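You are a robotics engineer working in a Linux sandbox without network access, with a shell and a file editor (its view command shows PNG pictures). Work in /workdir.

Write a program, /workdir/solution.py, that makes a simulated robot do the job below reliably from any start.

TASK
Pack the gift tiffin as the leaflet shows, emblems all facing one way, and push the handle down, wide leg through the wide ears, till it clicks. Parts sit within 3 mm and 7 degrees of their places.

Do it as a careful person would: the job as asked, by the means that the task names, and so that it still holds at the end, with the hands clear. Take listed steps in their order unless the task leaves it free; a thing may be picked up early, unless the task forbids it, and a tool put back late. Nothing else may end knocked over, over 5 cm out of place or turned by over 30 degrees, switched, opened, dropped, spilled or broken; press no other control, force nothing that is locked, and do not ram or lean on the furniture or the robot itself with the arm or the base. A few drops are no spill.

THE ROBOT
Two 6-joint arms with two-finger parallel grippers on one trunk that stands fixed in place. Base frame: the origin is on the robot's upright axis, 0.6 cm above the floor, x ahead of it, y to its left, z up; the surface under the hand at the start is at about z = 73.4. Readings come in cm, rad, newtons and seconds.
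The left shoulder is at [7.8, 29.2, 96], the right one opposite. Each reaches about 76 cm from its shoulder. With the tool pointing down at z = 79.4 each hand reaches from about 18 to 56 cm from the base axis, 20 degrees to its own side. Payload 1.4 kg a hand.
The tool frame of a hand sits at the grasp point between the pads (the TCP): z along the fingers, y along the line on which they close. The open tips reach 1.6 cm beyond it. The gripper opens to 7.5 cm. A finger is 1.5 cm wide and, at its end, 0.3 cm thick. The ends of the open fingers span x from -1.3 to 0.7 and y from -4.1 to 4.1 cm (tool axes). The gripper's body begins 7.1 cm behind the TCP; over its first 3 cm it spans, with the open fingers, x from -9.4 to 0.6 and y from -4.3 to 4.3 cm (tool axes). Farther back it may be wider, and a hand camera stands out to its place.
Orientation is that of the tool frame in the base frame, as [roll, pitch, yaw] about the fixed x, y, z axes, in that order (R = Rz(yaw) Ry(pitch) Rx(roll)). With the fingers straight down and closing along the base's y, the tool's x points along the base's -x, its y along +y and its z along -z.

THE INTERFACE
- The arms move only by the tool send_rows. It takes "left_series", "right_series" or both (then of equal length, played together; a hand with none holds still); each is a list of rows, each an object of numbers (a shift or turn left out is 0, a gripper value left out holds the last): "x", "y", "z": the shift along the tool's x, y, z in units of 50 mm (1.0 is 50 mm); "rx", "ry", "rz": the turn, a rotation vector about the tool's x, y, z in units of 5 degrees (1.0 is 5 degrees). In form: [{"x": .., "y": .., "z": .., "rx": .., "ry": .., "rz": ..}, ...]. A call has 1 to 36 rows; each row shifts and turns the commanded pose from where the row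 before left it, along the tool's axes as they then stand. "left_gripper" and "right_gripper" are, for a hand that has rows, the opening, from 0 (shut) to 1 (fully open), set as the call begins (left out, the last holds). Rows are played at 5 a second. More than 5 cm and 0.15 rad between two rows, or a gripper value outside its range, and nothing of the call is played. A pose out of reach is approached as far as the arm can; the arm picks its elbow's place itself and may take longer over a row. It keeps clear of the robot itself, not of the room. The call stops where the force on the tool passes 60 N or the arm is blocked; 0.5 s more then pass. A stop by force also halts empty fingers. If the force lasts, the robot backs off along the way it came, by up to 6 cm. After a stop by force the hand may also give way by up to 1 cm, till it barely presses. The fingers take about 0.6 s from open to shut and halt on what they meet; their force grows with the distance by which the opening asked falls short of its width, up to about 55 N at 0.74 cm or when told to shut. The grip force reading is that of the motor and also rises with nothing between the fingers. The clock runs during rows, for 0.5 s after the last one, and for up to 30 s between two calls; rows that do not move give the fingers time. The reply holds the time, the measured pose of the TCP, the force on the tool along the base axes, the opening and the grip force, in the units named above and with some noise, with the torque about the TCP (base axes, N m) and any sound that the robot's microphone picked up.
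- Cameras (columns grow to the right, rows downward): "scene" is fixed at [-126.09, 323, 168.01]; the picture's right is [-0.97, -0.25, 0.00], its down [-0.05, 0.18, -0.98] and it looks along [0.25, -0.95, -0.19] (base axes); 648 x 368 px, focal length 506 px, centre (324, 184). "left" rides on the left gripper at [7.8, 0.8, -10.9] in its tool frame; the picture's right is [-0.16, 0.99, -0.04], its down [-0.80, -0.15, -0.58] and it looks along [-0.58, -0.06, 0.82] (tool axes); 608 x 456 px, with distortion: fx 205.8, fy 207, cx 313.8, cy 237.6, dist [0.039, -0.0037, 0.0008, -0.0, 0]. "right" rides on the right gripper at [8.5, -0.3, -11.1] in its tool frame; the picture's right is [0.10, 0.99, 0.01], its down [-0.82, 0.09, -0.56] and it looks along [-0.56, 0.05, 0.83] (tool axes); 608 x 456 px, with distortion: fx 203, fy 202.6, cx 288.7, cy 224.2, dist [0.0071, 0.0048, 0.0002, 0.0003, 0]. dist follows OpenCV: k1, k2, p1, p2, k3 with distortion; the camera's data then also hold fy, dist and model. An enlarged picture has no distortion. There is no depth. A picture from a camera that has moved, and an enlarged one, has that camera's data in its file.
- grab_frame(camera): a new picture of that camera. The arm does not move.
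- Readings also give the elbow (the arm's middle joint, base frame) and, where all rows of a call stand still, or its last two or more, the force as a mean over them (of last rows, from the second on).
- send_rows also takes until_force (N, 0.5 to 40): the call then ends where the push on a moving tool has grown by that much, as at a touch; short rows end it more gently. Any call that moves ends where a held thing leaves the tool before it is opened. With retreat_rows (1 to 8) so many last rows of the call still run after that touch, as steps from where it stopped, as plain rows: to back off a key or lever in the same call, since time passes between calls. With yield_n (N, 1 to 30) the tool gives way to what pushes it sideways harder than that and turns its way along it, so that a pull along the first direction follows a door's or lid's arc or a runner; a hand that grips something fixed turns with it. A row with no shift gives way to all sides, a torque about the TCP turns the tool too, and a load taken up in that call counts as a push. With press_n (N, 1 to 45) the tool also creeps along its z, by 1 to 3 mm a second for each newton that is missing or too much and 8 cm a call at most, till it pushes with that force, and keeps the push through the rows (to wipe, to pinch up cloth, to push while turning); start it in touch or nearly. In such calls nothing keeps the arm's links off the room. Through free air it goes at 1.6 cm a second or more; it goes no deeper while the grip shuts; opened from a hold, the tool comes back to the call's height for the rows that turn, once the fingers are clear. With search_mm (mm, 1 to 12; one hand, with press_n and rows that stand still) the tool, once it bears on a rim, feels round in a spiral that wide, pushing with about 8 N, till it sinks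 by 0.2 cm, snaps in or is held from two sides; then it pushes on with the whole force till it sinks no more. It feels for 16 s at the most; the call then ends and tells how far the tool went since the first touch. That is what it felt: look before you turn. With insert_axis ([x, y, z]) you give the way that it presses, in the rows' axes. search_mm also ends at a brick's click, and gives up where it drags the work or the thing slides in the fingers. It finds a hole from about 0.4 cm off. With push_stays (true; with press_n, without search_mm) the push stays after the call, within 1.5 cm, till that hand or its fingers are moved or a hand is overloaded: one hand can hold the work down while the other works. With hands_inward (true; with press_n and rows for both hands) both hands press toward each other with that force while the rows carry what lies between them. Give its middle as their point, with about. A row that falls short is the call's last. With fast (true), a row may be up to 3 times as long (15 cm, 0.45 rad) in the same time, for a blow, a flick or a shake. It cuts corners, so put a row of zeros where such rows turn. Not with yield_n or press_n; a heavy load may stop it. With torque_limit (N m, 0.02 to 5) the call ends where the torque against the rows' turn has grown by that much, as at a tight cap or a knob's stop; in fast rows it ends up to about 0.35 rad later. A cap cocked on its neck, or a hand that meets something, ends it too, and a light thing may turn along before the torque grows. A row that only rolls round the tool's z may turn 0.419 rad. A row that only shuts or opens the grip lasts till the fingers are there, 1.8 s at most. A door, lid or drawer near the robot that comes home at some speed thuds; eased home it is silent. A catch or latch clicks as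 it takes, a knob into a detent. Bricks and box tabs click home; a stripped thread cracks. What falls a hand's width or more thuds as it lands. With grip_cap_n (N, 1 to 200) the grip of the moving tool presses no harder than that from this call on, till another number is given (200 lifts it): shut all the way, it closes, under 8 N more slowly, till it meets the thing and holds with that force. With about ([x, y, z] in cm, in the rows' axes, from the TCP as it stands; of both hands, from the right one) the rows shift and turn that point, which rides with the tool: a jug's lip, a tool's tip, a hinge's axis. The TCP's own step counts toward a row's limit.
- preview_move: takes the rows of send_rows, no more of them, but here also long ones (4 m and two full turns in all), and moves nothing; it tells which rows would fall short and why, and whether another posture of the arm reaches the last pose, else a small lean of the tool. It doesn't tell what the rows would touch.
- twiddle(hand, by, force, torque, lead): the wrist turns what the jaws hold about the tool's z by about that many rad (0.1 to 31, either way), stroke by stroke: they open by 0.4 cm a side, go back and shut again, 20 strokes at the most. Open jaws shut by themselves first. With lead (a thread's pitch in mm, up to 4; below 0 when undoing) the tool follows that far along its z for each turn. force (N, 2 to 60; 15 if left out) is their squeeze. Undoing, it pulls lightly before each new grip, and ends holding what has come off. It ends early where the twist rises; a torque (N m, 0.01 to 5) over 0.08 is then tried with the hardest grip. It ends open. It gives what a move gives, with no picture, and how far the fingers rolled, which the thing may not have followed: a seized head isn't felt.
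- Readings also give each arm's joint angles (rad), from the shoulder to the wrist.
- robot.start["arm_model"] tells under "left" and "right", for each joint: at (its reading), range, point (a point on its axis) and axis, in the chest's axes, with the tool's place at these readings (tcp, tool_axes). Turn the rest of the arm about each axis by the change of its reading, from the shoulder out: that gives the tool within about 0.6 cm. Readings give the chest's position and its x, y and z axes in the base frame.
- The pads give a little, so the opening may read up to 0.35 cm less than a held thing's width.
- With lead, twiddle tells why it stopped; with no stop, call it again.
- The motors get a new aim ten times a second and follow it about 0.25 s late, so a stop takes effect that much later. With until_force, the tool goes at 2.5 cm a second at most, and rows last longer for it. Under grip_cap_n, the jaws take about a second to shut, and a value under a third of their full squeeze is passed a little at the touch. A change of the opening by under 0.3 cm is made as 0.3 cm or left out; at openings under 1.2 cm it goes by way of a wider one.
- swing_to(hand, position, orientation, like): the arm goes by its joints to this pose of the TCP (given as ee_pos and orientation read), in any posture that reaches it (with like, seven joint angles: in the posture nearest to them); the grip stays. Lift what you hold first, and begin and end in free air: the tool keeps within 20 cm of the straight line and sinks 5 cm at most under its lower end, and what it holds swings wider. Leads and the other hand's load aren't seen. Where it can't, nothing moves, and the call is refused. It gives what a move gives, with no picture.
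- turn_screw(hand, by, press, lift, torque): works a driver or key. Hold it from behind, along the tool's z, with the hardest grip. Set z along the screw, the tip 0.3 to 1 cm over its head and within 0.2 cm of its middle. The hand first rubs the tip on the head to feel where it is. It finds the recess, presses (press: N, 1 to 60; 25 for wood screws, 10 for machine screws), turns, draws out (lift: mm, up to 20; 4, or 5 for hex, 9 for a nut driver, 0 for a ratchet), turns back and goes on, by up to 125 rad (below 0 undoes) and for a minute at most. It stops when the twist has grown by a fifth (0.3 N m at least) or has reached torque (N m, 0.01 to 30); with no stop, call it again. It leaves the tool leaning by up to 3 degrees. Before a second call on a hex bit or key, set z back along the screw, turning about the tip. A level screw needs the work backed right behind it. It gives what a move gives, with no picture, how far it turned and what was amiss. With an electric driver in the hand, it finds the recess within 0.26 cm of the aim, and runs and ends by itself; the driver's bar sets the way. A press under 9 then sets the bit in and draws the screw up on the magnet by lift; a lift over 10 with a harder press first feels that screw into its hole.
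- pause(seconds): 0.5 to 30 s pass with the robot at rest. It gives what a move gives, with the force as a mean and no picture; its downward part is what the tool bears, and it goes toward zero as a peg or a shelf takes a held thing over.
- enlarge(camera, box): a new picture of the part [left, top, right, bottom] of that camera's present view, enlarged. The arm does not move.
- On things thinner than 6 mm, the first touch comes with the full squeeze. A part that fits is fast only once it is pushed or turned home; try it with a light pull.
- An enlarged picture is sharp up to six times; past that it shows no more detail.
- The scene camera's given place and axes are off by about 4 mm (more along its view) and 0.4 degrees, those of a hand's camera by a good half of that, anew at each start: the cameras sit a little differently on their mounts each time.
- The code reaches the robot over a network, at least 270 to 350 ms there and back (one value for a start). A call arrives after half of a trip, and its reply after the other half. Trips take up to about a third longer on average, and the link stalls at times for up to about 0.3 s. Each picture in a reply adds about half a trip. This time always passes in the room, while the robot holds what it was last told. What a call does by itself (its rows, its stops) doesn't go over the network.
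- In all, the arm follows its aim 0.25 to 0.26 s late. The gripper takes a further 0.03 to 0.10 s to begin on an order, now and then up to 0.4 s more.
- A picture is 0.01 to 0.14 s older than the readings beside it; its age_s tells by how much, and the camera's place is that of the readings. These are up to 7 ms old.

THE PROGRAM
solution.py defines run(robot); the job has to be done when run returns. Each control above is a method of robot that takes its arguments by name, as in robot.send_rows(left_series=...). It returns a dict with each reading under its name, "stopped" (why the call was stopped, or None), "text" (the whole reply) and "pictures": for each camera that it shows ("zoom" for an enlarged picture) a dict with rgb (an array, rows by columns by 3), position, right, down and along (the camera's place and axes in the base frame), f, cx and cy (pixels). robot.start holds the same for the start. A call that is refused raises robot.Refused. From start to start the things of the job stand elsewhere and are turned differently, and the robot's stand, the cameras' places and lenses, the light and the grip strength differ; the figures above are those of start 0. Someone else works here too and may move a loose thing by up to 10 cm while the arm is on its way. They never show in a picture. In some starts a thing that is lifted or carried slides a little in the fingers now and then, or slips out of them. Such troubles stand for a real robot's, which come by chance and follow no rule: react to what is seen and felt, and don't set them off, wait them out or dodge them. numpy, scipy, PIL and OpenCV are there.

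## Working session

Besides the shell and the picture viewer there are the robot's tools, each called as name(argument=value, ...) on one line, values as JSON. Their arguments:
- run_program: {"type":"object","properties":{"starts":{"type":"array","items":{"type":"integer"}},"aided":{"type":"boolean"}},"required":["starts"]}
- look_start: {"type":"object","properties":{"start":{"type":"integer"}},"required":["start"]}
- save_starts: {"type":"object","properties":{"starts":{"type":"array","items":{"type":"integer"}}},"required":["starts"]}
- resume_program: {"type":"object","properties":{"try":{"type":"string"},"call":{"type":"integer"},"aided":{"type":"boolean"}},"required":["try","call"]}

Start 0 reads:
clock: 0.0
left_ee_pos: [27.85, 18.77, 101.34]
left_orientation: [3.14, 0.009, 3.133]
left_ft_force: [-0.4, 0.3, 0.0]
left_torque: [0.01, -0.03, 0.0]
left_gripper_width: 7.49
left_grasp_force: 0.2
left_joint angles: [0.408, 0.051, 0.0, 1.641, 1.443, 1.576, 0.4]
left_elbow: [8.99, 28.71, 122.41]
right_ee_pos: [26.57, -6.43, 101.4]
right_orientation: [3.135, 0.002, -3.133]
right_ft_force: [-0.3, -0.6, -1.1]
right_torque: [0.03, 0.0, 0.0]
right_gripper_width: 7.49
right_grasp_force: 0.0
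right_joint angles: [0.756, 0.281, 0.0, 1.368, 1.487, 1.567, 0.745]
right_elbow: [12.79, -23.61, 121.4]
chest position: [-0.01, -0.02, 95.99]
chest axes: [[1.0, -0.0001, 0.0], [0.0001, 1.0, 0.0], [0.0, 0.0, 1.0]]
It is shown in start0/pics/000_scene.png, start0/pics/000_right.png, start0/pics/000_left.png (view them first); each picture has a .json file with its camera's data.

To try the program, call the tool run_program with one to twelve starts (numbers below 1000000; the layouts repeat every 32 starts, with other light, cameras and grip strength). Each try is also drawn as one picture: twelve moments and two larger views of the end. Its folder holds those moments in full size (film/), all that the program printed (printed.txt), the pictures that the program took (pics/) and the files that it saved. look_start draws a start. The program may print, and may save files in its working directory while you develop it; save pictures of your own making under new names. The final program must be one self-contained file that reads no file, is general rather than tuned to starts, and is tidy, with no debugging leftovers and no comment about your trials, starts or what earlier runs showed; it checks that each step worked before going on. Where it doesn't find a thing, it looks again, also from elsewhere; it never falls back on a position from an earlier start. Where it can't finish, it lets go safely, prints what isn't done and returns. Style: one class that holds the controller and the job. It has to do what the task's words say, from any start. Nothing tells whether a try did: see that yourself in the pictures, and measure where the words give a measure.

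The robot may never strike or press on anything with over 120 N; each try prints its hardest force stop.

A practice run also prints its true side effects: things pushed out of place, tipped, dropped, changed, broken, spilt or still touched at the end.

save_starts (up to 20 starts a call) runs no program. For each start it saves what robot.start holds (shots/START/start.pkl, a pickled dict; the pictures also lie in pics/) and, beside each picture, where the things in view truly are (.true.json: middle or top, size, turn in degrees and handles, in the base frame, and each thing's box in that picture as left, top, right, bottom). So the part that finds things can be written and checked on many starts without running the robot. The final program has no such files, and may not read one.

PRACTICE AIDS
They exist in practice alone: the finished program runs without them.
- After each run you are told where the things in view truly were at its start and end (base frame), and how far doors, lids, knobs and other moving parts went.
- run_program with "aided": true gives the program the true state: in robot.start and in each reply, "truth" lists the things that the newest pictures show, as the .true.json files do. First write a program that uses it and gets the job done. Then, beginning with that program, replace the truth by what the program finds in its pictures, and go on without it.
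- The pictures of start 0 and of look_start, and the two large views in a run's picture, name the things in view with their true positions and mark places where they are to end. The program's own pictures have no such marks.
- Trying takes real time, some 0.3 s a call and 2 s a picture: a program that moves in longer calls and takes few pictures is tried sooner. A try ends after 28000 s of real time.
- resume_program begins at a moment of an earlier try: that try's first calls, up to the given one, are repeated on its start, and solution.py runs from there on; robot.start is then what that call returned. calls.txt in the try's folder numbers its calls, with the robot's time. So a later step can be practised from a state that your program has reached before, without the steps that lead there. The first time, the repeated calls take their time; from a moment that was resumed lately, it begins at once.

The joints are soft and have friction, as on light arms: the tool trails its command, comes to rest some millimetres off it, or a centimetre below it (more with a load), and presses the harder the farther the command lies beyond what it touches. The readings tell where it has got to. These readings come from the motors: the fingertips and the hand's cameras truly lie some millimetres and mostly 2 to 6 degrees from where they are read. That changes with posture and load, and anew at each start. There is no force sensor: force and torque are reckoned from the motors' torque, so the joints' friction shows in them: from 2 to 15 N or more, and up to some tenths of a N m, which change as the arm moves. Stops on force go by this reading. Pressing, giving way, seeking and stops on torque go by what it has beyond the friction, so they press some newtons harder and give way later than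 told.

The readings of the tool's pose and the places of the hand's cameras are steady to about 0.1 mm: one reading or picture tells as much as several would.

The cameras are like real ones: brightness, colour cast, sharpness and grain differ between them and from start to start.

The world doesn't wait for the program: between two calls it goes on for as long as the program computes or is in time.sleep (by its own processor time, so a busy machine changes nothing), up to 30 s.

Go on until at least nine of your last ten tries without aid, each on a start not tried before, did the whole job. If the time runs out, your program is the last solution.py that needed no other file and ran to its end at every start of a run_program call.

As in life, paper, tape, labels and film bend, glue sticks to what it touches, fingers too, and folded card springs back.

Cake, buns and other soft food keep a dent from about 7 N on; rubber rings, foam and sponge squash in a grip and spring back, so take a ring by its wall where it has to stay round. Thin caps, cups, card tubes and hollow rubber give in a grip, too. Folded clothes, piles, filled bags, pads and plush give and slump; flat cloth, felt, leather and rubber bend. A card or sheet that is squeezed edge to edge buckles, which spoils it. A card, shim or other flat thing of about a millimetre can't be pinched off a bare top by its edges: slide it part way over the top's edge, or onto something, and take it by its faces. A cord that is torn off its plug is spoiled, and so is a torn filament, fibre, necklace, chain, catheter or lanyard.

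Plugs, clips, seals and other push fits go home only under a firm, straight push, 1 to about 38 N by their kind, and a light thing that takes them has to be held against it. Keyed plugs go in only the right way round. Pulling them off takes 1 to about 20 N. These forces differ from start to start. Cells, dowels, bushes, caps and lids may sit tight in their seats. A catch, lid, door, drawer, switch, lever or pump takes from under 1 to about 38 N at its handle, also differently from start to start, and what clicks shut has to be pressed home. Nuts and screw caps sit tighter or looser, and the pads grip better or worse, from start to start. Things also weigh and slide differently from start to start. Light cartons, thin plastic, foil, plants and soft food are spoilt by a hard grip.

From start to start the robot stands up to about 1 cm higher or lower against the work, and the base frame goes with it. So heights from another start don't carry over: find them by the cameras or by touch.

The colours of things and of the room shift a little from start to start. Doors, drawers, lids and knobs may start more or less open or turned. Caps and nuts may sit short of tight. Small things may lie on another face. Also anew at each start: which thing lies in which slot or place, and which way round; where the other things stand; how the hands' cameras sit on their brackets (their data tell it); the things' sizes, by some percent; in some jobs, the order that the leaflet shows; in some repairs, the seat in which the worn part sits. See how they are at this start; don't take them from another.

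```bash
cd /workdir; ls -laR . | head -50; cat start0/pics/*.json; nproc; free -g; python3 -c "import cv2,scipy,numpy;print(cv2.__version__,scipy.__version__,numpy.__version__)"
```

```text
.:
total 16
drwxr-xr-x  4 agent agent 4096 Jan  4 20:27 .
drwxr-xr-x 22 root  root  4096 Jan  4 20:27 ..
drwxr-xr-x  2 agent agent 4096 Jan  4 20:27 pics
drwxr-xr-x  3 agent agent 4096 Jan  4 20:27 start0

./pics:
total 8
drwxr-xr-x 2 agent agent 4096 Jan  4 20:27 .
drwxr-xr-x 4 agent agent 4096 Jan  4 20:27 ..

./start0:
total 12
drwxr-xr-x 3 agent agent 4096 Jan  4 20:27 .
drwxr-xr-x 4 agent agent 4096 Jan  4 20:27 ..
drwxr-xr-x 2 agent agent 4096 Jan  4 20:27 pics

./start0/pics:
total 1120
drwxr-xr-x 2 agent agent   4096 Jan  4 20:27 .
drwxr-xr-x 3 agent agent   4096 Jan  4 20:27 ..
-rw-r--r-- 1 agent agent    271 Jan  1  1970 000_left.json
-rw-r--r-- 1 agent agent 406153 Jan  1  1970 000_left.png
-rw-r--r-- 1 agent agent    274 Jan  1  1970 000_right.json
-rw-r--r-- 1 agent agent 355388 Jan  1  1970 000_right.png
-rw-r--r-- 1 agent agent    198 Jan  1  1970 000_scene.json
-rw-r--r-- 1 agent agent 360040 Jan  1  1970 000_scene.png
{"position": [20.02, 19.55, 112.04], "right": [0.1682, 0.9848, 0.0447], "down": [0.795, -0.1623, 0.5845], "along": [0.5829, -0.0628, -0.8101], "f": 205.8, "cx": 313.8, "cy": 237.6, "fy": 207.0, "dist": [0.039, -0.0037, 0.0008, -0.0, 0], "model": "radial", "age_s": 0.071}{"position": [18.05, -6.95, 112.38], "right": [-0.1105, 0.9939, -0.0023], "down": [0.8214, 0.0926, 0.5627], "along": [0.5595, 0.0604, -0.8266], "f": 203.0, "cx": 288.7, "cy": 224.2, "fy": 202.6, "dist": [0.0071, 0.0048, 0.0002, 0.0003, 0], "model": "radial", "age_s": 0.073}{"position": [-126.09, 323.0, 168.01], "right": [-0.9681, -0.2504, 0.0], "down": [-0.0465, 0.1799, -0.9826], "along":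 [0.246, -0.9513, -0.1858], "f": 505.5, "cx": 324.0, "cy": 184.0, "age_s": 0.082}2
               total        used        free      shared  buff/cache   available
Mem:               3           0           3           0           0           3
Swap:              0           0           0
4.12.0 1.16.1 2.3.5
```

View /workdir/start0/pics/000_scene.png

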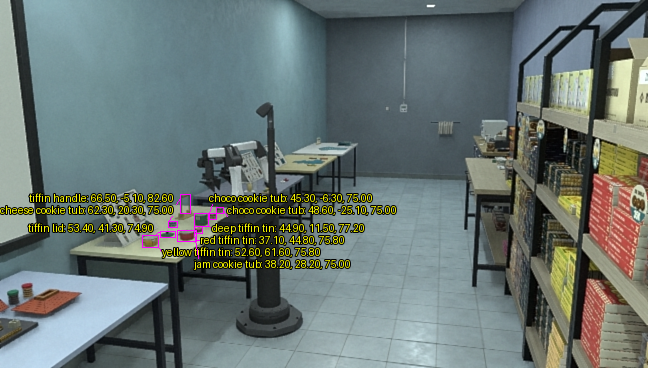

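View /workdir/start0/pics/000_right.png

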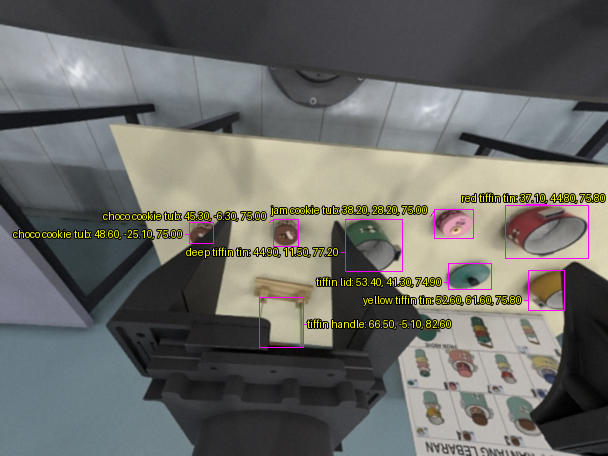

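View /workdir/start0/pics/000_left.png

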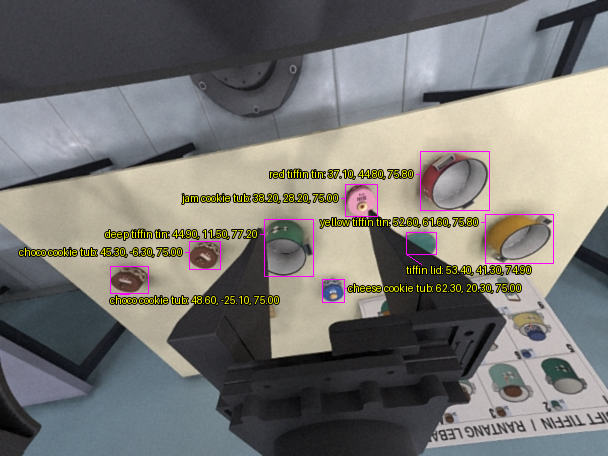

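save_starts(starts=[0,1,2,3,4,5,6,7,8,9,10,11,12,13,14,15])

```text
shots/0: start.pkl, pics/000_scene.true.json, pics/000_right.true.json, pics/000_left.true.json
shots/1: start.pkl, pics/000_scene.true.json, pics/000_right.true.json, pics/000_left.true.json
shots/2: start.pkl, pics/000_scene.true.json, pics/000_right.true.json, pics/000_left.true.json
shots/3: start.pkl, pics/000_scene.true.json, pics/000_right.true.json, pics/000_left.true.json
shots/4: start.pkl, pics/000_scene.true.json, pics/000_right.true.json, pics/000_left.true.json
shots/5: start.pkl, pics/000_scene.true.json, pics/000_right.true.json, pics/000_left.true.json
shots/6: start.pkl, pics/000_scene.true.json, pics/000_right.true.json, pics/000_left.true.json
shots/7: start.pkl, pics/000_scene.true.json, pics/000_right.true.json, pics/000_left.true.json
shots/8: start.pkl, pics/000_scene.true.json, pics/000_right.true.json, pics/000_left.true.json
shots/9: start.pkl, pics/000_scene.true.json, pics/000_right.true.json, pics/000_left.true.json
shots/10: start.pkl, pics/000_scene.true.json, pics/000_right.true.json, pics/000_left.true.json
shots/11: start.pkl, pics/000_scene.true.json, pics/000_right.true.json, pics/000_left.true.json
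shots/12: start.pkl, pics/000_scene.true.json, pics/000_right.true.json, pics/000_left.true.json
shots/13: start.pkl, pics/000_scene.true.json, pics/000_right.true.json, pics/000_left.true.json
shots/14: start.pkl, pics/000_scene.true.json, pics/000_right.true.json, pics/000_left.true.json
shots/15: start.pkl, pics/000_scene.true.json, pics/000_right.true.json, pics/000_left.true.json
```

```bash
cd /workdir; ls shots/0/pics; cat shots/0/pics/000_left.true.json; echo; cat shots/0/pics/000_scene.true.json; python3 -c "
import pickle
d=pickle.load(open('shots/0/start.pkl','rb'))
for k,v in d.items():
    if k!='pictures': print(k,repr(v))
print(d['pictures'].keys())
print({k:(v if k!='rgb' else v.shape) for k,v in d['pictures']['left'].items()})
"
```

```text
000_left.json
000_left.png
000_left.true.json
000_right.json
000_right.png
000_right.true.json
000_scene.json
000_scene.png
000_scene.true.json
{"time_s": 0.0, "things": [{"name": "deep tiffin tin", "centre": [44.9, 11.5, 77.2], "size": [11.6, 9.3, 7.5], "yaw": -83.0, "tilt": 0, "foot_top_z": [73.4, 80.9], "box": [264, 219, 313, 276]}, {"name": "choco cookie tub", "centre": [45.3, -6.3, 75.0], "size": [5.5, 5.5, 3.1], "yaw": -150.0, "tilt": 0, "foot_top_z": [73.4, 76.5], "box": [189, 241, 220, 269]}, {"name": "choco cookie tub", "centre": [48.6, -25.1, 75.0], "size": [5.5, 5.5, 3.1], "yaw": -126.0, "tilt": 0, "foot_top_z": [73.4, 76.5], "box": [110, 266, 148, 293]}, {"name": "yellow tiffin tin", "centre": [52.6, 61.6, 75.8], "size": [11.6, 9.3, 4.8], "yaw": 147.0, "tilt": 0, "foot_top_z": [73.4, 78.2], "box": [485, 214, 553, 263]}, {"name": "cheese cookie tub", "centre": [62.3, 20.3, 75.0], "size": [5.5, 5.5, 3.1], "yaw": -90.0, "tilt": 0, "foot_top_z": [73.4, 76.5], "box": [322, 279, 344, 302]}, {"name": "red tiffin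 tin", "centre": [37.1, 44.8, 75.8], "size": [11.6, 9.3, 4.8], "yaw": 34.0, "tilt": 0, "foot_top_z": [73.4, 78.2], "box": [420, 151, 489, 210]}, {"name": "jam cookie tub", "centre": [38.2, 28.2, 75.0], "size": [5.5, 5.5, 3.1], "yaw": -88.0, "tilt": 0, "foot_top_z": [73.4, 76.5], "box": [345, 184, 377, 216]}, {"name": "tiffin lid", "centre": [53.4, 41.3, 74.9], "size": [9.2, 9.2, 3.0], "yaw": -103.0, "tilt": 0, "foot_top_z": [73.4, 76.4], "box": [406, 232, 436, 254]}, {"name": "tiffin handle", "centre": [66.5, -5.1, 82.6], "size": [10.6, 2.0, 16.3], "yaw": -94.0, "tilt": 2, "foot_top_z": [74.4, 90.7]}]}
{"time_s": 0.0, "things": [{"name": "deep tiffin tin", "centre": [44.9, 11.5, 77.2], "size": [11.6, 9.3, 7.5], "yaw": -83.0, "tilt": 0, "foot_top_z": [73.4, 80.9], "box": [194, 213, 208, 226]}, {"name": "choco cookie tub", "centre": [45.3, -6.3, 75.0], "size": [5.5, 5.5, 3.1], "yaw": -150.0, "tilt": 0, "foot_top_z": [73.4, 76.5], "box": [209, 213, 216, 219]}, {"name": "choco cookie tub", "centre": [48.6, -25.1, 75.0], "size": [5.5, 5.5, 3.1], "yaw": -126.0, "tilt": 0, "foot_top_z": [73.4, 76.5], "box": [216, 207, 223, 213]}, {"name": "yellow tiffin tin", "centre": [52.6, 61.6, 75.8], "size": [11.6, 9.3, 4.8], "yaw": 147.0, "tilt": 0, "foot_top_z": [73.4, 78.2], "box": [142, 235, 158, 247]}, {"name": "cheese cookie tub", "centre": [62.3, 20.3, 75.0], "size": [5.5, 5.5, 3.1], "yaw": -90.0, "tilt": 0, "foot_top_z": [73.4, 76.5], "box": [168, 221, 177, 227]}, {"name": "red tiffin tin", "centre": [37.1, 44.8, 75.8], "size": [11.6, 9.3, 4.8], "yaw": 34.0, "tilt": 0, "foot_top_z": [73.4, 78.2], "box": [177, 230, 196, 241]}, {"name": "jam cookie tub", "centre": [38.2, 28.2, 75.0], "size": [5.5, 5.5, 3.1], "yaw": -88.0, "tilt": 0, "foot_top_z": [73.4, 76.5], "box": [194, 226, 202,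 233]}, {"name": "tiffin lid", "centre": [53.4, 41.3, 74.9], "size": [9.2, 9.2, 3.0], "yaw": -103.0, "tilt": 0, "foot_top_z": [73.4, 76.4], "box": [160, 231, 175, 237]}, {"name": "tiffin handle", "centre": [66.5, -5.1, 82.6], "size": [10.6, 2.0, 16.3], "yaw": -94.0, "tilt": 2, "foot_top_z": [74.4, 90.7], "box": [180, 194, 190, 213]}]}stopped None
text 'clock: 0.0\nleft_ee_pos: [27.85, 18.77, 101.34]\nleft_orientation: [3.14, 0.009, 3.133]\nleft_ft_force: [-0.4, 0.3, 0.0]\nleft_torque: [0.01, -0.03, 0.0]\nleft_gripper_width: 7.49\nleft_grasp_force: 0.2\nleft_joint angles: [0.408, 0.051, 0.0, 1.641, 1.443, 1.576, 0.4]\nleft_elbow: [8.99, 28.71, 122.41]\nright_ee_pos: [26.57, -6.43, 101.4]\nright_orientation: [3.135, 0.002, -3.133]\nright_ft_force: [-0.3, -0.6, -1.1]\nright_torque: [0.03, 0.0, 0.0]\nright_gripper_width: 7.49\nright_grasp_force: 0.0\nright_joint angles: [0.756, 0.281, 0.0, 1.368, 1.487, 1.567, 0.745]\nright_elbow: [12.79, -23.61, 121.4]\nchest position: [-0.01, -0.02, 95.99]\nchest axes: [[1.0, -0.0001, 0.0], [0.0001, 1.0, 0.0], [0.0, 0.0, 1.0]]'
clock 0.0
left_ee_pos [27.85, 18.77, 101.34]
left_orientation [3.14, 0.009, 3.133]
left_ft_force [-0.4, 0.3, 0.0]
left_torque [0.01, -0.03, 0.0]
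left_gripper_width 7.49
left_grasp_force 0.2
left_joint angles [0.408, 0.051, 0.0, 1.641, 1.443, 1.576, 0.4]
left_elbow [8.99, 28.71, 122.41]
right_ee_pos [26.57, -6.43, 101.4]
right_orientation [3.135, 0.002, -3.133]
right_ft_force [-0.3, -0.6, -1.1]
right_torque [0.03, 0.0, 0.0]
right_gripper_width 7.49
right_grasp_force 0.0
right_joint angles [0.756, 0.281, 0.0, 1.368, 1.487, 1.567, 0.745]
right_elbow [12.79, -23.61, 121.4]
chest position [-0.01, -0.02, 95.99]
chest axes [[1.0, -0.0001, 0.0], [0.0001, 1.0, 0.0], [0.0, 0.0, 1.0]]
arm_model {'left': {'at': [0.40806, 0.04992, 0.0, 1.64009, 1.44304, 1.57551, 0.39898], 'range': [[-2.58309, 3.01942], [-1.53589, 2.05949], [0.0, 0.0], [0.03491, 3.05433], [-1.53589, 1.53589], [0.03491, 3.10669], [-2.05949, 2.05949]], 'point': [[6.0, 30.0, -4.09], [7.83, 29.2, 0.0], [7.83, 29.2, 0.0], [9.05, 28.68, 26.37], [32.03, 18.74, 29.41], [35.71, 17.15, 22.04], [32.12, 18.72, 18.48]], 'axis': [[0.0, 0.0, -1.0], [0.3969, 0.9179, 0.0], [0.0, 0.0, 0.0], [0.3969, 0.9179, 0.0], [0.3969, 0.9179, 0.0], [0.9178, -0.3969, 0.0084], [-0.0096, -0.001, 1.0]], 'slides': [False, False, False, False, False, False, False], 'tcp': [27.85, 18.78, 5.34], 'tool_axes': [[-0.9999, 0.0092, -0.0096], [0.0091, 1.0, 0.0011], [0.0096, 0.001, -1.0]]}, 'right': {'at': [0.75555, 0.28065, 0.0, 1.36764, 1.48632, 1.56661, 0.74595], 'range': [[-2.58309, 3.01942], [-1.53589, 2.05949], [0.0, 0.0], [0.03491, 3.05433], [-1.53589, 1.53589], [0.03491, 3.10669], [-2.05949, 2.05949]], 'point': [[6.0, -30.0, -4.09], [7.45, -28.63, 0.0], [7.45, -28.63, 0.0], [12.78, -23.61, 25.37], [30.89, -6.55, 29.45], [33.81, -3.81, 22.08], [30.94, -6.49, 18.52]], 'axis': [[0.0, 0.0, 1.0], [-0.6857, 0.7279, 0.0], [0.0, 0.0, 0.0], [-0.6857, 0.7279, 0.0], [-0.6857, 0.7279, 0.0], [-0.7279, -0.6856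, -0.0069], [0.0021, 0.0078, -1.0]], 'slides': [False, False, False, False, False, False, False], 'tcp': [26.57, -6.43, 5.41], 'tool_axes': [[-1.0, -0.0096, -0.0022], [-0.0096, 0.9999, 0.0078], [0.0021, 0.0078, -1.0]]}}
dict_keys(['scene', 'right', 'left'])
{'position': array([ 20.02,  19.55, 112.04]), 'right': array([0.1682, 0.9848, 0.0447]), 'down': array([ 0.795 , -0.1623,  0.5845]), 'along': array([ 0.5829, -0.0628, -0.8101]), 'f': 205.8, 'cx': 313.8, 'cy': 237.6, 'fy': 207.0, 'dist': array([ 0.039 , -0.0037,  0.0008, -0.    ,  0.    ]), 'model': 'radial', 'age_s': 0.071, 'rgb': (456, 608, 3)}
```

save_starts(starts=[16,17,18,19,20,21,22,23,24,25,26,27,28,29,30,31])

```text
shots/16: start.pkl, pics/000_scene.true.json, pics/000_right.true.json, pics/000_left.true.json
shots/17: start.pkl, pics/000_scene.true.json, pics/000_right.true.json, pics/000_left.true.json
shots/18: start.pkl, pics/000_scene.true.json, pics/000_right.true.json, pics/000_left.true.json
shots/19: start.pkl, pics/000_scene.true.json, pics/000_right.true.json, pics/000_left.true.json
shots/20: start.pkl, pics/000_scene.true.json, pics/000_right.true.json, pics/000_left.true.json
shots/21: start.pkl, pics/000_scene.true.json, pics/000_right.true.json, pics/000_left.true.json
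shots/22: start.pkl, pics/000_scene.true.json, pics/000_right.true.json, pics/000_left.true.json
shots/23: start.pkl, pics/000_scene.true.json, pics/000_right.true.json, pics/000_left.true.json
shots/24: start.pkl, pics/000_scene.true.json, pics/000_right.true.json, pics/000_left.true.json
shots/25: start.pkl, pics/000_scene.true.json, pics/000_right.true.json, pics/000_left.true.json
shots/26: start.pkl, pics/000_scene.true.json, pics/000_right.true.json, pics/000_left.true.json
shots/27: start.pkl, pics/000_scene.true.json, pics/000_right.true.json, pics/000_left.true.json
shots/28: start.pkl, pics/000_scene.true.json, pics/000_right.true.json, pics/000_left.true.json
shots/29: start.pkl, pics/000_scene.true.json, pics/000_right.true.json, pics/000_left.true.json
shots/30: start.pkl, pics/000_scene.true.json, pics/000_right.true.json, pics/000_left.true.json
shots/31: start.pkl, pics/000_scene.true.json, pics/000_right.true.json, pics/000_left.true.json
```

```bash
cd /workdir; cat > layouts.py <<'E'
import json,pickle,numpy as np
for s in range(32):
    T={}
    for c in ['scene','left','right']:
        for t in json.load(open(f'shots/{s}/pics/000_{c}.true.json'))['things']:
            T[(t['name'],tuple(t['centre']))]=t
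    d=pickle.load(open(f'shots/{s}/start.pkl','rb'))
    print('==',s,d['left_ee_pos'],d['right_ee_pos'],d['pictures']['scene']['position'],d['pictures']['scene']['f'],d['pictures']['left']['f'],d['pictures']['right']['f'], d['pictures']['left']['rgb'].shape)
    for k in sorted(T):
        t=T[k];print('   %-20s'%t['name'],t['centre'],t['size'],t['yaw'],t['tilt'],t['foot_top_z'],{a:b for a,b in t.items() if a not in('name','centre','size','yaw','tilt','foot_top_z','box')} or '')
E
python3 layouts.py | head -130
```

```text
== 0 [27.85, 18.77, 101.34] [26.57, -6.43, 101.4] [-126.09  323.    168.01] 505.5 205.8 203.0 (456, 608, 3)
   cheese cookie tub    [62.3, 20.3, 75.0] [5.5, 5.5, 3.1] -90.0 0 [73.4, 76.5] 
   choco cookie tub     [45.3, -6.3, 75.0] [5.5, 5.5, 3.1] -150.0 0 [73.4, 76.5] 
   choco cookie tub     [48.6, -25.1, 75.0] [5.5, 5.5, 3.1] -126.0 0 [73.4, 76.5] 
   deep tiffin tin      [44.9, 11.5, 77.2] [11.6, 9.3, 7.5] -83.0 0 [73.4, 80.9] 
   jam cookie tub       [38.2, 28.2, 75.0] [5.5, 5.5, 3.1] -88.0 0 [73.4, 76.5] 
   red tiffin tin       [37.1, 44.8, 75.8] [11.6, 9.3, 4.8] 34.0 0 [73.4, 78.2] 
   tiffin handle        [66.5, -5.1, 82.6] [10.6, 2.0, 16.3] -94.0 2 [74.4, 90.7] 
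   tiffin lid           [53.4, 41.3, 74.9] [9.2, 9.2, 3.0] -103.0 0 [73.4, 76.4] 
   yellow tiffin tin    [52.6, 61.6, 75.8] [11.6, 9.3, 4.8] 147.0 0 [73.4, 78.2] 
== 1 [29.25, 16.16, 102.64] [25.96, -8.82, 102.6] [-25.74 159.29 152.12] 505.5 242.7 255.7 (456, 608, 3)
   cheese cookie tub    [40.1, -18.3, 76.4] [5.4, 5.4, 3.0] 124.0 0 [74.8, 77.9] 
   choco cookie tub     [34.0, -2.8, 76.4] [5.4, 5.4, 3.0] 168.0 0 [74.8, 77.9] 
   choco cookie tub     [51.0, 12.1, 76.4] [5.4, 5.4, 3.0] -50.0 0 [74.8, 77.9] 
   deep tiffin tin      [34.6, 22.3, 78.5] [11.5, 9.2, 7.4] -25.0 0 [74.8, 82.2] 
   handle stand         [50.7, -6.5, 76.8] [16.1, 7.6, 4.0] -82.0 0 [74.8, 78.8] 
   jam cookie tub       [60.7, -2.0, 76.4] [5.4, 5.4, 3.0] -87.0 0 [74.8, 77.9] 
   red tiffin tin       [29.4, 52.6, 77.2] [11.5, 9.2, 4.7] -118.0 0 [74.8, 79.6] 
   tiffin handle        [50.4, -6.5, 83.9] [10.5, 2.0, 16.1] -82.0 2 [75.8, 92.0] 
   tiffin lid           [44.4, 50.8, 76.3] [9.1, 9.1, 2.9] 76.0 0 [74.8, 77.8] 
   yellow tiffin tin    [31.9, 37.9, 77.2] [11.5, 9.2, 4.7] -46.0 0 [74.8, 79.6] 
== 2 [32.15, 30.78, 101.53] [39.96, -30.2, 88.5] [-160.15  172.33  227.22] 444.3 243.9 218.4 (456, 608, 3)
   cheese cookie tub    [41.3, -4.5, 75.1] [5.5, 5.5, 3.1] 63.0 0 [73.6, 76.7] 
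   choco cookie tub     [39.6, -18.9, 75.1] [5.5, 5.5, 3.1] -100.0 0 [73.6, 76.7] 
   choco cookie tub     [56.3, 28.9, 75.1] [5.5, 5.5, 3.1] -154.0 0 [73.6, 76.7] 
   deep tiffin tin      [29.3, 27.6, 77.3] [11.6, 9.3, 7.5] -121.0 0 [73.6, 81.1] 
   handle stand         [56.3, 12.4, 75.6] [16.3, 7.7, 4.0] -84.0 0 [73.6, 77.6] 
   jam cookie tub       [40.0, 14.0, 75.1] [5.5, 5.5, 3.1] 64.0 0 [73.6, 76.7] 
   red tiffin tin       [27.9, 70.4, 76.0] [11.6, 9.3, 4.8] -94.0 0 [73.6, 78.4] 
   tiffin handle        [56.0, 12.4, 82.7] [10.6, 2.0, 16.3] -84.0 2 [74.5, 90.9] 
   tiffin lid           [42.3, 45.1, 75.1] [9.2, 9.2, 3.0] 115.0 0 [73.6, 76.6] 
   yellow tiffin tin    [26.6, 45.5, 76.0] [11.6, 9.3, 4.8] 82.0 0 [73.6, 78.4] 
== 3 [31.12, 24.56, 101.09] [26.64, -6.5, 101.16] [ -8.31 126.9  150.77] 316.3 270.4 223.9 (456, 608, 3)
   cheese cookie tub    [40.1, -8.1, 75.1] [5.3, 5.3, 3.0] 117.0 0 [73.6, 76.6] 
   choco cookie tub     [35.9, 29.3, 75.1] [5.3, 5.3, 3.0] -75.0 0 [73.6, 76.6] 
   choco cookie tub     [48.1, -1.7, 75.1] [5.3, 5.3, 3.0] -33.0 0 [73.6, 76.6] 
   deep tiffin tin      [52.0, 35.3, 77.2] [11.2, 9.0, 7.2] 114.0 0 [73.6, 80.9] 
   handle stand         [60.5, -3.9, 75.6] [15.8, 7.4, 3.9] -50.0 0 [73.6, 77.5] 
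   jam cookie tub       [55.2, 11.6, 75.1] [5.3, 5.3, 3.0] 115.0 0 [73.6, 76.6] 
   red tiffin tin       [53.9, 54.2, 75.9] [11.2, 9.0, 4.6] -158.0 0 [73.6, 78.3] 
   tiffin handle        [60.2, -4.1, 82.5] [10.3, 1.9, 15.8] -50.0 2 [74.5, 90.4] 
   tiffin lid           [36.6, 69.6, 75.1] [8.9, 8.9, 2.9] -139.0 0 [73.6, 76.5] 
   yellow tiffin tin    [37.9, 54.4, 75.9] [11.2, 9.0, 4.6] -8.0 0 [73.6, 78.3] 
== 4 [31.86, 38.4, 102.4] [39.96, -30.2, 88.46] [-57.76 135.33 178.33] 309.1 244.9 264.8 (456, 608, 3)
   cheese cookie tub    [48.6, 26.4, 76.4] [5.3, 5.3, 3.0] 36.0 0 [74.9, 77.9] 
   choco cookie tub     [36.0, 24.0, 76.4] [5.3, 5.3, 3.0] -30.0 0 [74.9, 77.9] 
   choco cookie tub     [50.2, 18.2, 76.4] [5.3, 5.3, 3.0] 82.0 0 [74.9, 77.9] 
   deep tiffin tin      [52.7, 40.7, 78.5] [11.2, 9.0, 7.2] -92.0 0 [74.9, 82.2] 
   jam cookie tub       [54.3, 2.4, 76.4] [5.3, 5.3, 3.0] 179.0 0 [74.9, 77.9] 
   red tiffin tin       [47.4, 66.3, 77.2] [11.2, 9.0, 4.6] 130.0 0 [74.9, 79.6] 
   tiffin handle        [69.9, 16.8, 83.8] [10.3, 1.9, 15.8] -69.0 2 [75.8, 91.7] 
   tiffin lid           [22.0, 77.1, 76.4] [8.9, 8.9, 2.9] -103.0 0 [74.9, 77.8] 
   yellow tiffin tin    [30.1, 54.9, 77.2] [11.2, 9.0, 4.6] 118.0 0 [74.9, 79.6] 
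== 5 [26.48, 46.03, 102.16] [25.16, -10.88, 102.22] [ -23.22 -538.37  160.47] 484.1 282.0 209.2 (456, 608, 3)
   cheese cookie tub    [55.0, -31.2, 75.8] [5.5, 5.5, 3.1] -61.0 0 [74.3, 77.4] 
   choco cookie tub     [48.5, -5.8, 75.8] [5.5, 5.5, 3.1] -88.0 0 [74.3, 77.4] 
   deep tiffin tin      [40.5, 17.2, 78.0] [11.6, 9.3, 7.5] 45.0 0 [74.3, 81.8] 
   jam cookie tub       [35.2, 2.1, 75.8] [5.5, 5.5, 3.1] 17.0 0 [74.3, 77.4] 
   red tiffin tin       [42.8, 54.9, 76.7] [11.6, 9.3, 4.8] 100.0 0 [74.3, 79.1] 
   tiffin handle        [64.2, -4.7, 83.4] [10.7, 2.0, 16.4] -117.0 2 [75.2, 91.6] 
   tiffin lid           [26.5, 57.8, 75.8] [9.2, 9.2, 3.0] -71.0 0 [74.3, 77.3] 
   yellow tiffin tin    [30.1, 38.5, 76.7] [11.6, 9.3, 4.8] 31.0 0 [74.3, 79.1] 
== 6 [26.63, 45.36, 101.91] [30.06, -14.46, 102.25] [-33.65 147.79 181.74] 282.3 211.4 245.8 (456, 608, 3)
   cheese cookie tub    [35.2, 4.7, 75.2] [5.8, 5.8, 3.2] 11.0 0 [73.6, 76.8] 
   choco cookie tub     [39.7, -25.9, 75.2] [5.8, 5.8, 3.2] -2.0 0 [73.6, 76.8] 
   choco cookie tub     [48.7, 2.2, 75.2] [5.8, 5.8, 3.2] 20.0 0 [73.6, 76.8] 
   deep tiffin tin      [53.8, 19.7, 77.5] [12.2, 9.8, 7.8] -120.0 0 [73.6, 81.4] 
   handle stand         [47.0, -14.3, 75.7] [17.1, 8.0, 4.2] -127.0 0 [73.6, 77.8] 
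   jam cookie tub       [64.5, -15.7, 75.2] [5.8, 5.8, 3.2] 168.0 0 [73.6, 76.8] 
   red tiffin tin       [47.1, 53.7, 76.1] [12.2, 9.8, 5.0] 96.0 0 [73.6, 78.6] 
   tiffin handle        [46.8, -14.1, 83.2] [11.2, 2.1, 17.2] -127.0 2 [74.6, 91.8] 
   tiffin lid           [40.9, 25.9, 75.1] [9.7, 9.7, 3.1] 166.0 0 [73.6, 76.7] 
   yellow tiffin tin    [59.0, 36.6, 76.1] [12.2, 9.8, 5.0] 0.0 0 [73.6, 78.6] 
== 7 [25.82, 45.95, 102.59] [24.73, -11.5, 102.84] [ -85.58 -510.1   230.3 ] 344.3 208.2 240.4 (456, 608, 3)
   cheese cookie tub    [29.6, -24.0, 75.8] [5.8, 5.8, 3.2] 66.0 0 [74.1, 77.4] 
   choco cookie tub     [51.6, 8.7, 75.8] [5.8, 5.8, 3.2] 18.0 0 [74.1, 77.4] 
   choco cookie tub     [70.4, 10.3, 75.8] [5.8, 5.8, 3.2] 48.0 0 [74.1, 77.4] 
   deep tiffin tin      [28.2, 13.9, 78.1] [12.2, 9.8, 7.9] -134.0 0 [74.1, 82.0] 
   handle stand         [43.1, -18.1, 76.3] [17.1, 8.1, 4.2] -105.0 0 [74.1, 78.4] 
   jam cookie tub       [40.5, 3.6, 75.8] [5.8, 5.8, 3.2] -99.0 0 [74.1, 77.4] 
   red tiffin tin       [31.9, 52.6, 76.7] [12.2, 9.8, 5.0] -53.0 0 [74.1, 79.2] 
   tiffin handle        [42.8, -18.0, 83.7] [11.2, 2.1, 17.2] -105.0 2 [75.1, 92.4] 
   tiffin lid           [22.0, 35.4, 75.7] [9.7, 9.7, 3.1] 55.0 0 [74.1, 77.3] 
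   yellow tiffin tin    [46.6, 22.9, 76.7] [12.2, 9.8, 5.0] 27.0 0 [74.1, 79.2] 
== 8 [26.66, 45.42, 101.82] [29.98, -15.22, 102.12] [-122.37  252.28  207.84] 505.5 256.7 258.2 (456, 608, 3)
   cheese cookie tub    [38.4, -7.7, 75.6] [5.5, 5.5, 3.1] 96.0 0 [74.0, 77.1] 
   choco cookie tub     [48.9, -5.0, 75.6] [5.5, 5.5, 3.1] 68.0 0 [74.0, 77.1] 
   choco cookie tub     [59.1, -0.8, 75.6] [5.5, 5.5, 3.1] -10.0 0 [74.0, 77.1] 
   deep tiffin tin      [41.9, 6.5, 77.8] [11.6, 9.3, 7.5] 133.0 0 [74.0, 81.5] 
   handle stand         [62.3, -16.0, 76.1] [16.3, 7.7, 4.0] -137.0 0 [74.0, 78.1] 
   jam cookie tub       [30.2, 4.6, 75.6] [5.5, 5.5, 3.1] 10.0 0 [74.0, 77.1] 
   red tiffin tin       [35.0, 27.3, 76.4] [11.6, 9.3, 4.8] -102.0 0 [74.0, 78.8] 
   tiffin handle        [62.1, -15.8, 83.2] [10.7, 2.0, 16.4] -137.0 2 [75.0, 91.4] 
   tiffin lid           [50.6, 25.3, 75.5] [9.2, 9.2, 3.0] 145.0 0 [74.0, 77.0] 
   yellow tiffin tin    [38.2, 48.8, 76.4] [11.6, 9.3, 4.8] -178.0 0 [74.0, 78.8] 
== 9 [23.96, 48.5, 102.63] [26.03, -8.8, 102.72] [-124.99 -505.2   207.05] 437.0 212.6 283.2 (456, 608, 3)
   cheese cookie tub    [42.5, 5.3, 76.2] [5.5, 5.5, 3.1] -75.0 0 [74.7, 77.8] 
   choco cookie tub     [38.9, -8.7, 76.2] [5.5, 5.5, 3.1] -90.0 0 [74.7, 77.8] 
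   choco cookie tub     [55.0, -7.8, 76.2] [5.5, 5.5, 3.1] -151.0 0 [74.7, 77.8] 
   deep tiffin tin      [57.0, 16.8, 78.5] [11.6, 9.4, 7.5] 86.0 0 [74.7, 82.2] 
   jam cookie tub       [36.5, 15.7, 76.2] [5.5, 5.5, 3.1] -23.0 0 [74.7, 77.8] 
   red tiffin tin       [33.9, 54.2, 77.1] [11.6, 9.4, 4.8] 68.0 0 [74.7, 79.5] 
   tiffin handle        [68.7, -7.7, 83.9] [10.7, 2.0, 16.4] -100.0 2 [75.6, 92.1] 
   tiffin lid           [49.0, 48.4, 76.2] [9.2, 9.2, 3.0] -148.0 0 [74.7, 77.7] 
   yellow tiffin tin    [36.6, 32.3, 77.1] [11.6, 9.4, 4.8] -69.0 0 [74.7, 79.5] 
== 10 [23.33, 48.77, 101.55] [26.4, -6.89, 101.75] [-143.41  178.49  155.87] 450.5 266.2 221.0 (456, 608, 3)
   cheese cookie tub    [49.9, -1.7, 75.1] [5.6, 5.6, 3.1] 107.0 0 [73.5, 76.7] 
   choco cookie tub     [38.7, 7.9, 75.1] [5.6, 5.6, 3.1] -177.0 0 [73.5, 76.7] 
   choco cookie tub     [47.7, -12.6, 75.1] [5.6, 5.6, 3.1] -177.0 0 [73.5, 76.7] 
   deep tiffin tin      [53.8, 29.7, 77.3] [11.8, 9.5, 7.6] -133.0 0 [73.5, 81.1] 
   jam cookie tub       [52.5, -26.5, 75.1] [5.6, 5.6, 3.1] 134.0 0 [73.5, 76.7] 
   red tiffin tin       [48.2, 55.9, 76.0] [11.8, 9.5, 4.9] 79.0 0 [73.5, 78.4] 
   tiffin handle        [67.7, 7.8, 82.8] [10.8, 2.0, 16.6] -44.0 2 [74.5, 91.2] 
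   tiffin lid           [35.6, 68.5, 75.0] [9.4, 9.4, 3.0] -125.0 0 [73.5, 76.6] 
   yellow tiffin tin    [35.0, 50.5, 76.0] [11.8, 9.5, 4.9] 119.0 0 [73.5, 78.4] 
== 11 [27.26, 44.3, 100.5] [29.58, -15.56, 100.8] [ 25.46 146.48 232.07] 304.6 251.9 228.0 (456, 608, 3)
   cheese cookie tub    [31.3, -22.2, 74.6] [5.4, 5.4, 3.0] -151.0 0 [73.1, 76.1] 
   choco cookie tub     [42.7, -18.0, 74.6] [5.4, 5.4, 3.0] 75.0 0 [73.1, 76.1] 
   choco cookie tub     [43.3, -3.9, 74.6] [5.4, 5.4, 3.0] -134.0 0 [73.1, 76.1] 
   deep tiffin tin      [57.2, 21.0, 76.8] [11.4, 9.1, 7.3] 67.0 0 [73.1, 80.5] 
   handle stand         [54.3, -20.5, 75.1] [16.0, 7.5, 3.9] -105.0 0 [73.1, 77.1] 
   jam cookie tub       [62.7, -7.3, 74.6] [5.4, 5.4, 3.0] 97.0 0 [73.1, 76.1] 
   red tiffin tin       [61.5, 38.9, 75.5] [11.4, 9.1, 4.7] 172.0 0 [73.1, 77.8] 
   tiffin handle        [54.1, -20.4, 82.1] [10.4, 2.0, 16.0] -105.0 2 [74.0, 90.1] 
   tiffin lid           [51.2, 52.4, 74.6] [9.0, 9.0, 2.9] -87.0 0 [73.1, 76.1] 
   yellow tiffin tin    [39.6, 8.8, 75.5] [11.4, 9.1, 4.7] 88.0 0 [73.1, 77.8] 
== 12 [28.91, 17.1, 102.28] [26.41, -7.01, 102.38] [-12.31 138.76 148.4 ] 360.1 250.3 251.6 (456, 608, 3)
   cheese cookie tub    [37.9, 8.6, 75.7] [5.6, 5.6, 3.1] -53.0 0 [74.2, 77.3] 
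   choco cookie tub     [29.5, 21.9, 75.7] [5.6, 5.6, 3.1] 61.0 0 [74.2, 77.3] 
   choco cookie tub     [37.1, -19.0, 75.7] [5.6, 5.6, 3.1] -58.0 0 [74.2, 77.3] Traceback (most recent call last):
  File "/workdir/layouts.py", line 10, in <module>
    t=T[k];print('   %-20s'%t['name'],t['centre'],t['size'],t['yaw'],t['tilt'],t['foot_top_z'],{a:b for a,b in t.items() if a not in('name','centre','size','yaw','tilt','foot_top_z','box')} or '')
           ~~~~~^^^^^^^^^^^^^^^^^^^^^^^^^^^^^^^^^^^^^^^^^^^^^^^^^^^^^^^^^^^^^^^^^^^^^^^^^^^^^^^^^^^^^^^^^^^^^^^^^^^^^^^^^^^^^^^^^^^^^^^^^^^^^^^^^^^^^^^^^^^^^^^^^^^^^^^^^^^^^^^^^^^^^^^^^^^^^^^^^^^^
BrokenPipeError: [Errno 32] Broken pipe
```

```bash
cd /workdir; mkdir -p v; python3 -c "
import cv2,numpy as np
ims=[np.hstack([cv2.imread(f'shots/{s}/pics/000_{c}.png')[::-1,::-1] for c in ['left','right']]) for s in [1,2,3]]
cv2.imwrite('v/a.png',np.vstack(ims))
ims=[np.hstack([cv2.resize(cv2.imread(f'shots/{s+k}/pics/000_scene.png'),(648,368)) for k in [0,1]]) for s in [1,3,5]]
cv2.imwrite('v/b.png',np.vstack(ims))
"
```

```text
(no output)
```

View /workdir/v/a.png

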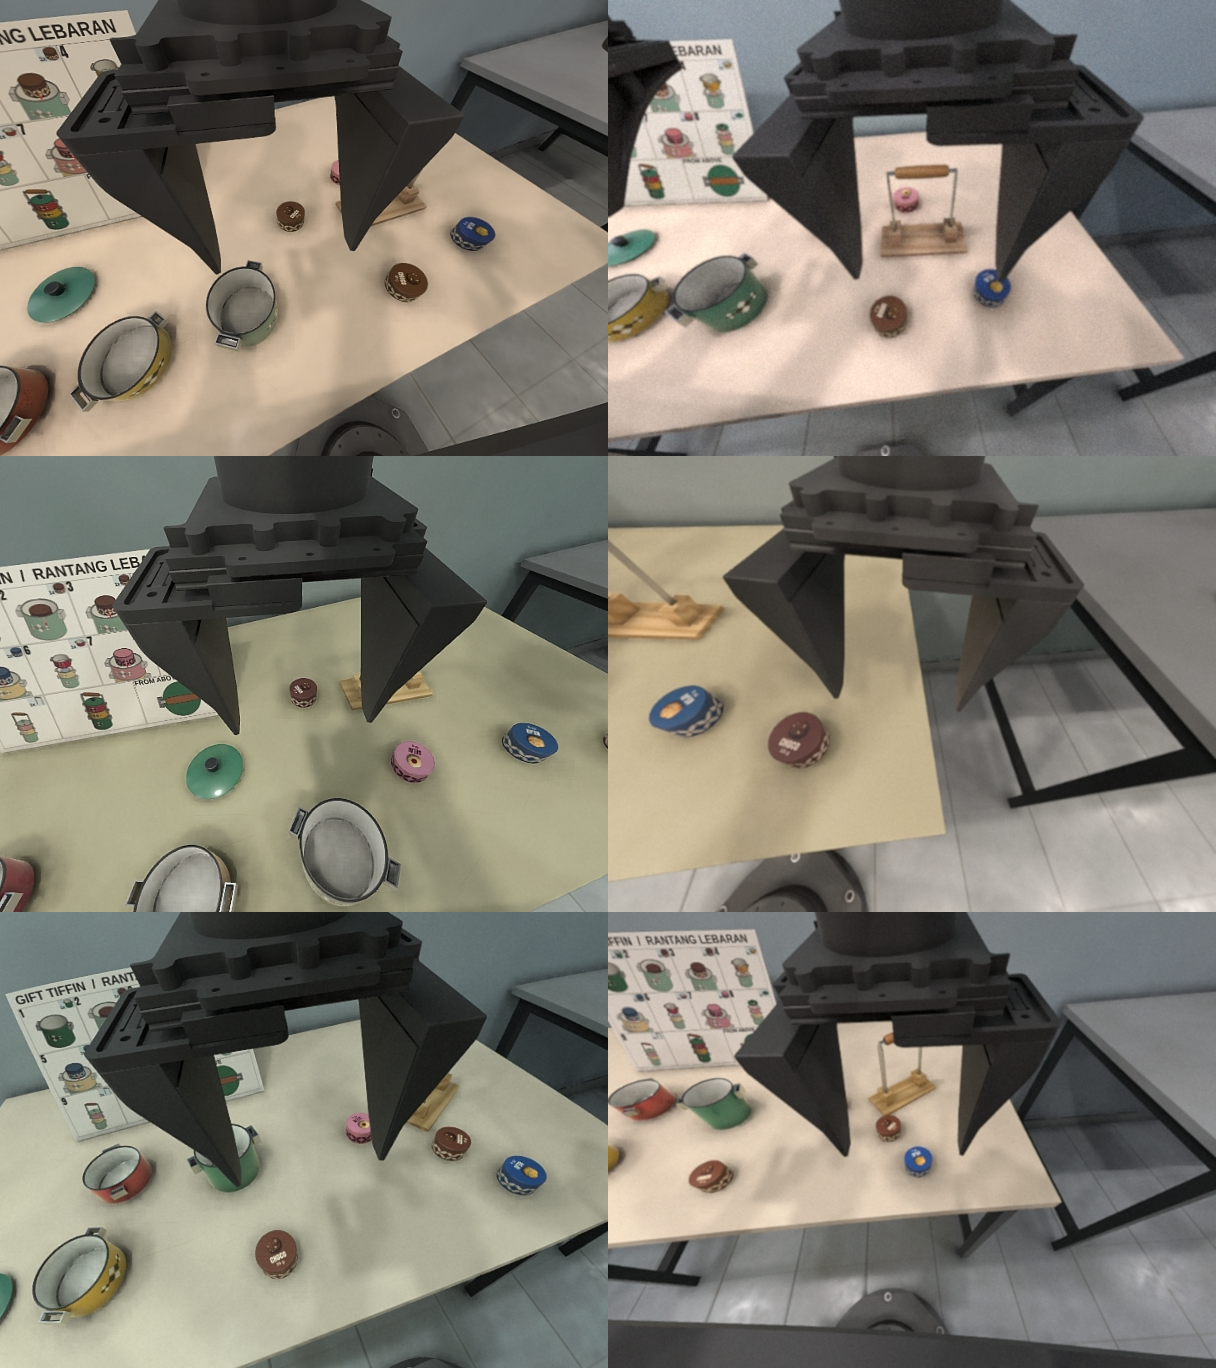

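View /workdir/v/b.png

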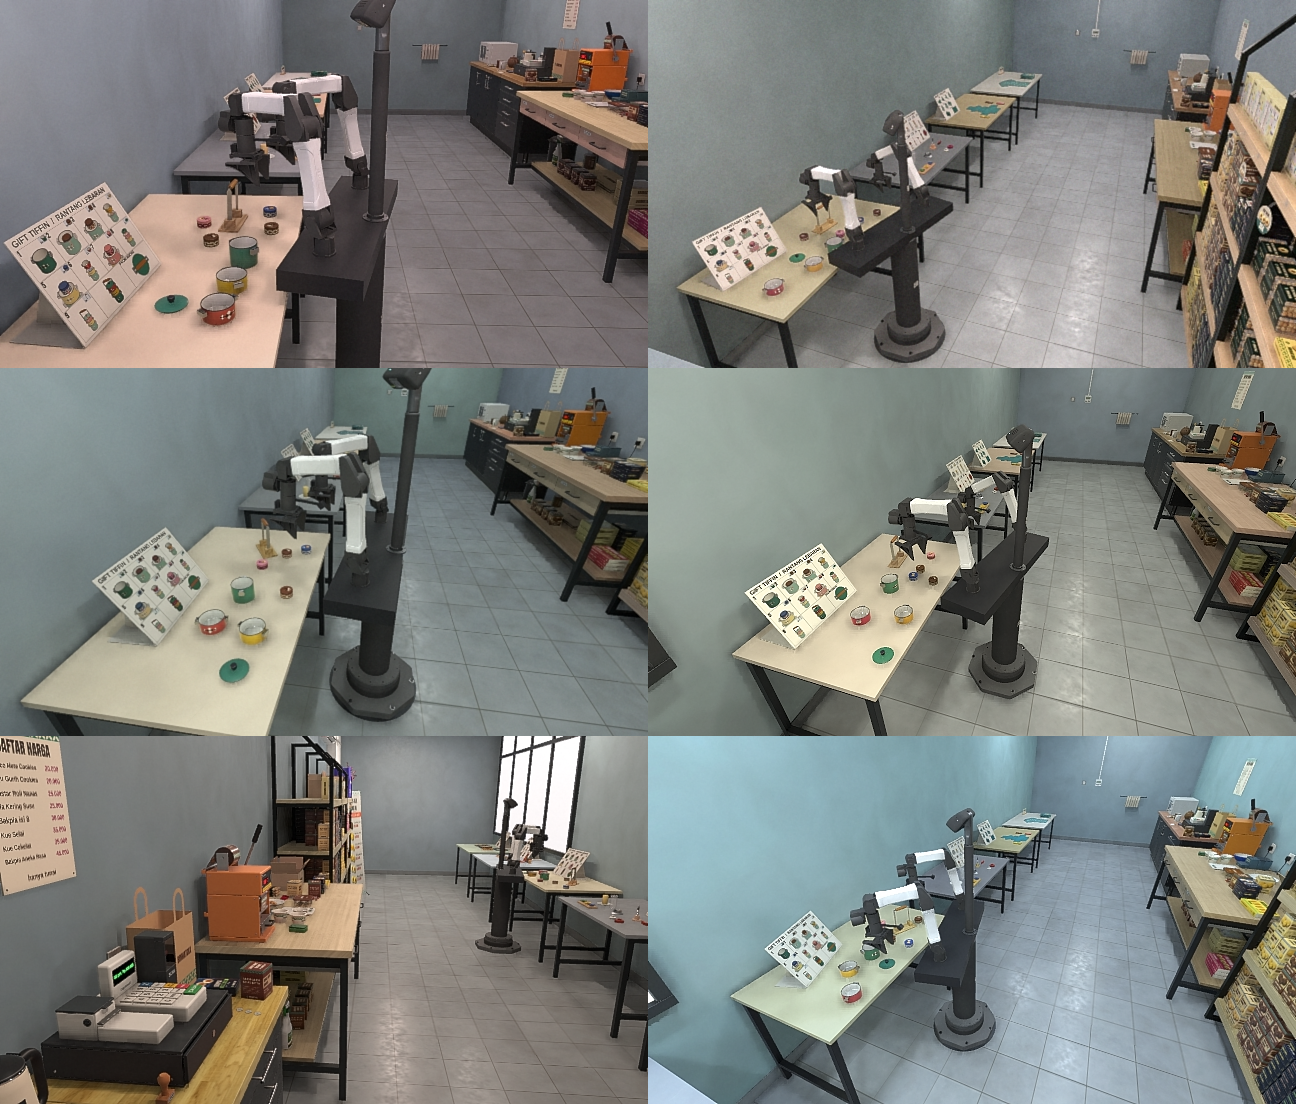

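```bash
cd /workdir; cat > solution.py <<'E'
import numpy as np, pickle
def run(robot):
    print([a for a in dir(robot) if not a.startswith('_')])
    print(robot.start.get('truth'))
    for cam,box in [('scene',[0,175,170,350]),('scene',[190,170,290,255]),('scene',[150,230,270,330]),
       ('left',[608-290,456-355,608-190,456-255]),('left',[608-185,456-420,608-65,456-300]),('left',[608-110,456-335,608-20,456-255]),
       ('right',[1216-985,456-265,1216-865,456-155]),('right',[1216-780,456-345,1216-655,456-245])]:
        r=robot.enlarge(camera=cam,box=box)
        print(r['text'])
        p=r['pictures']['zoom']
        print({k:(v if k!='rgb' else v.shape) for k,v in p.items()}, list(r.keys()))
    r=robot.grab_frame(camera='left')
    print(r['text'],list(r.keys()),r['pictures'].keys())
    r=robot.send_rows(left_series=[{'z':-0.2}]*3)
    print(r['text'],list(r.keys()),r['pictures'].keys())
    r=robot.preview_move(left_series=[{'x':-12}])
    print(r)
    r=robot.pause(seconds=0.5)
    print(r)
E
```

```text
(no output)
```

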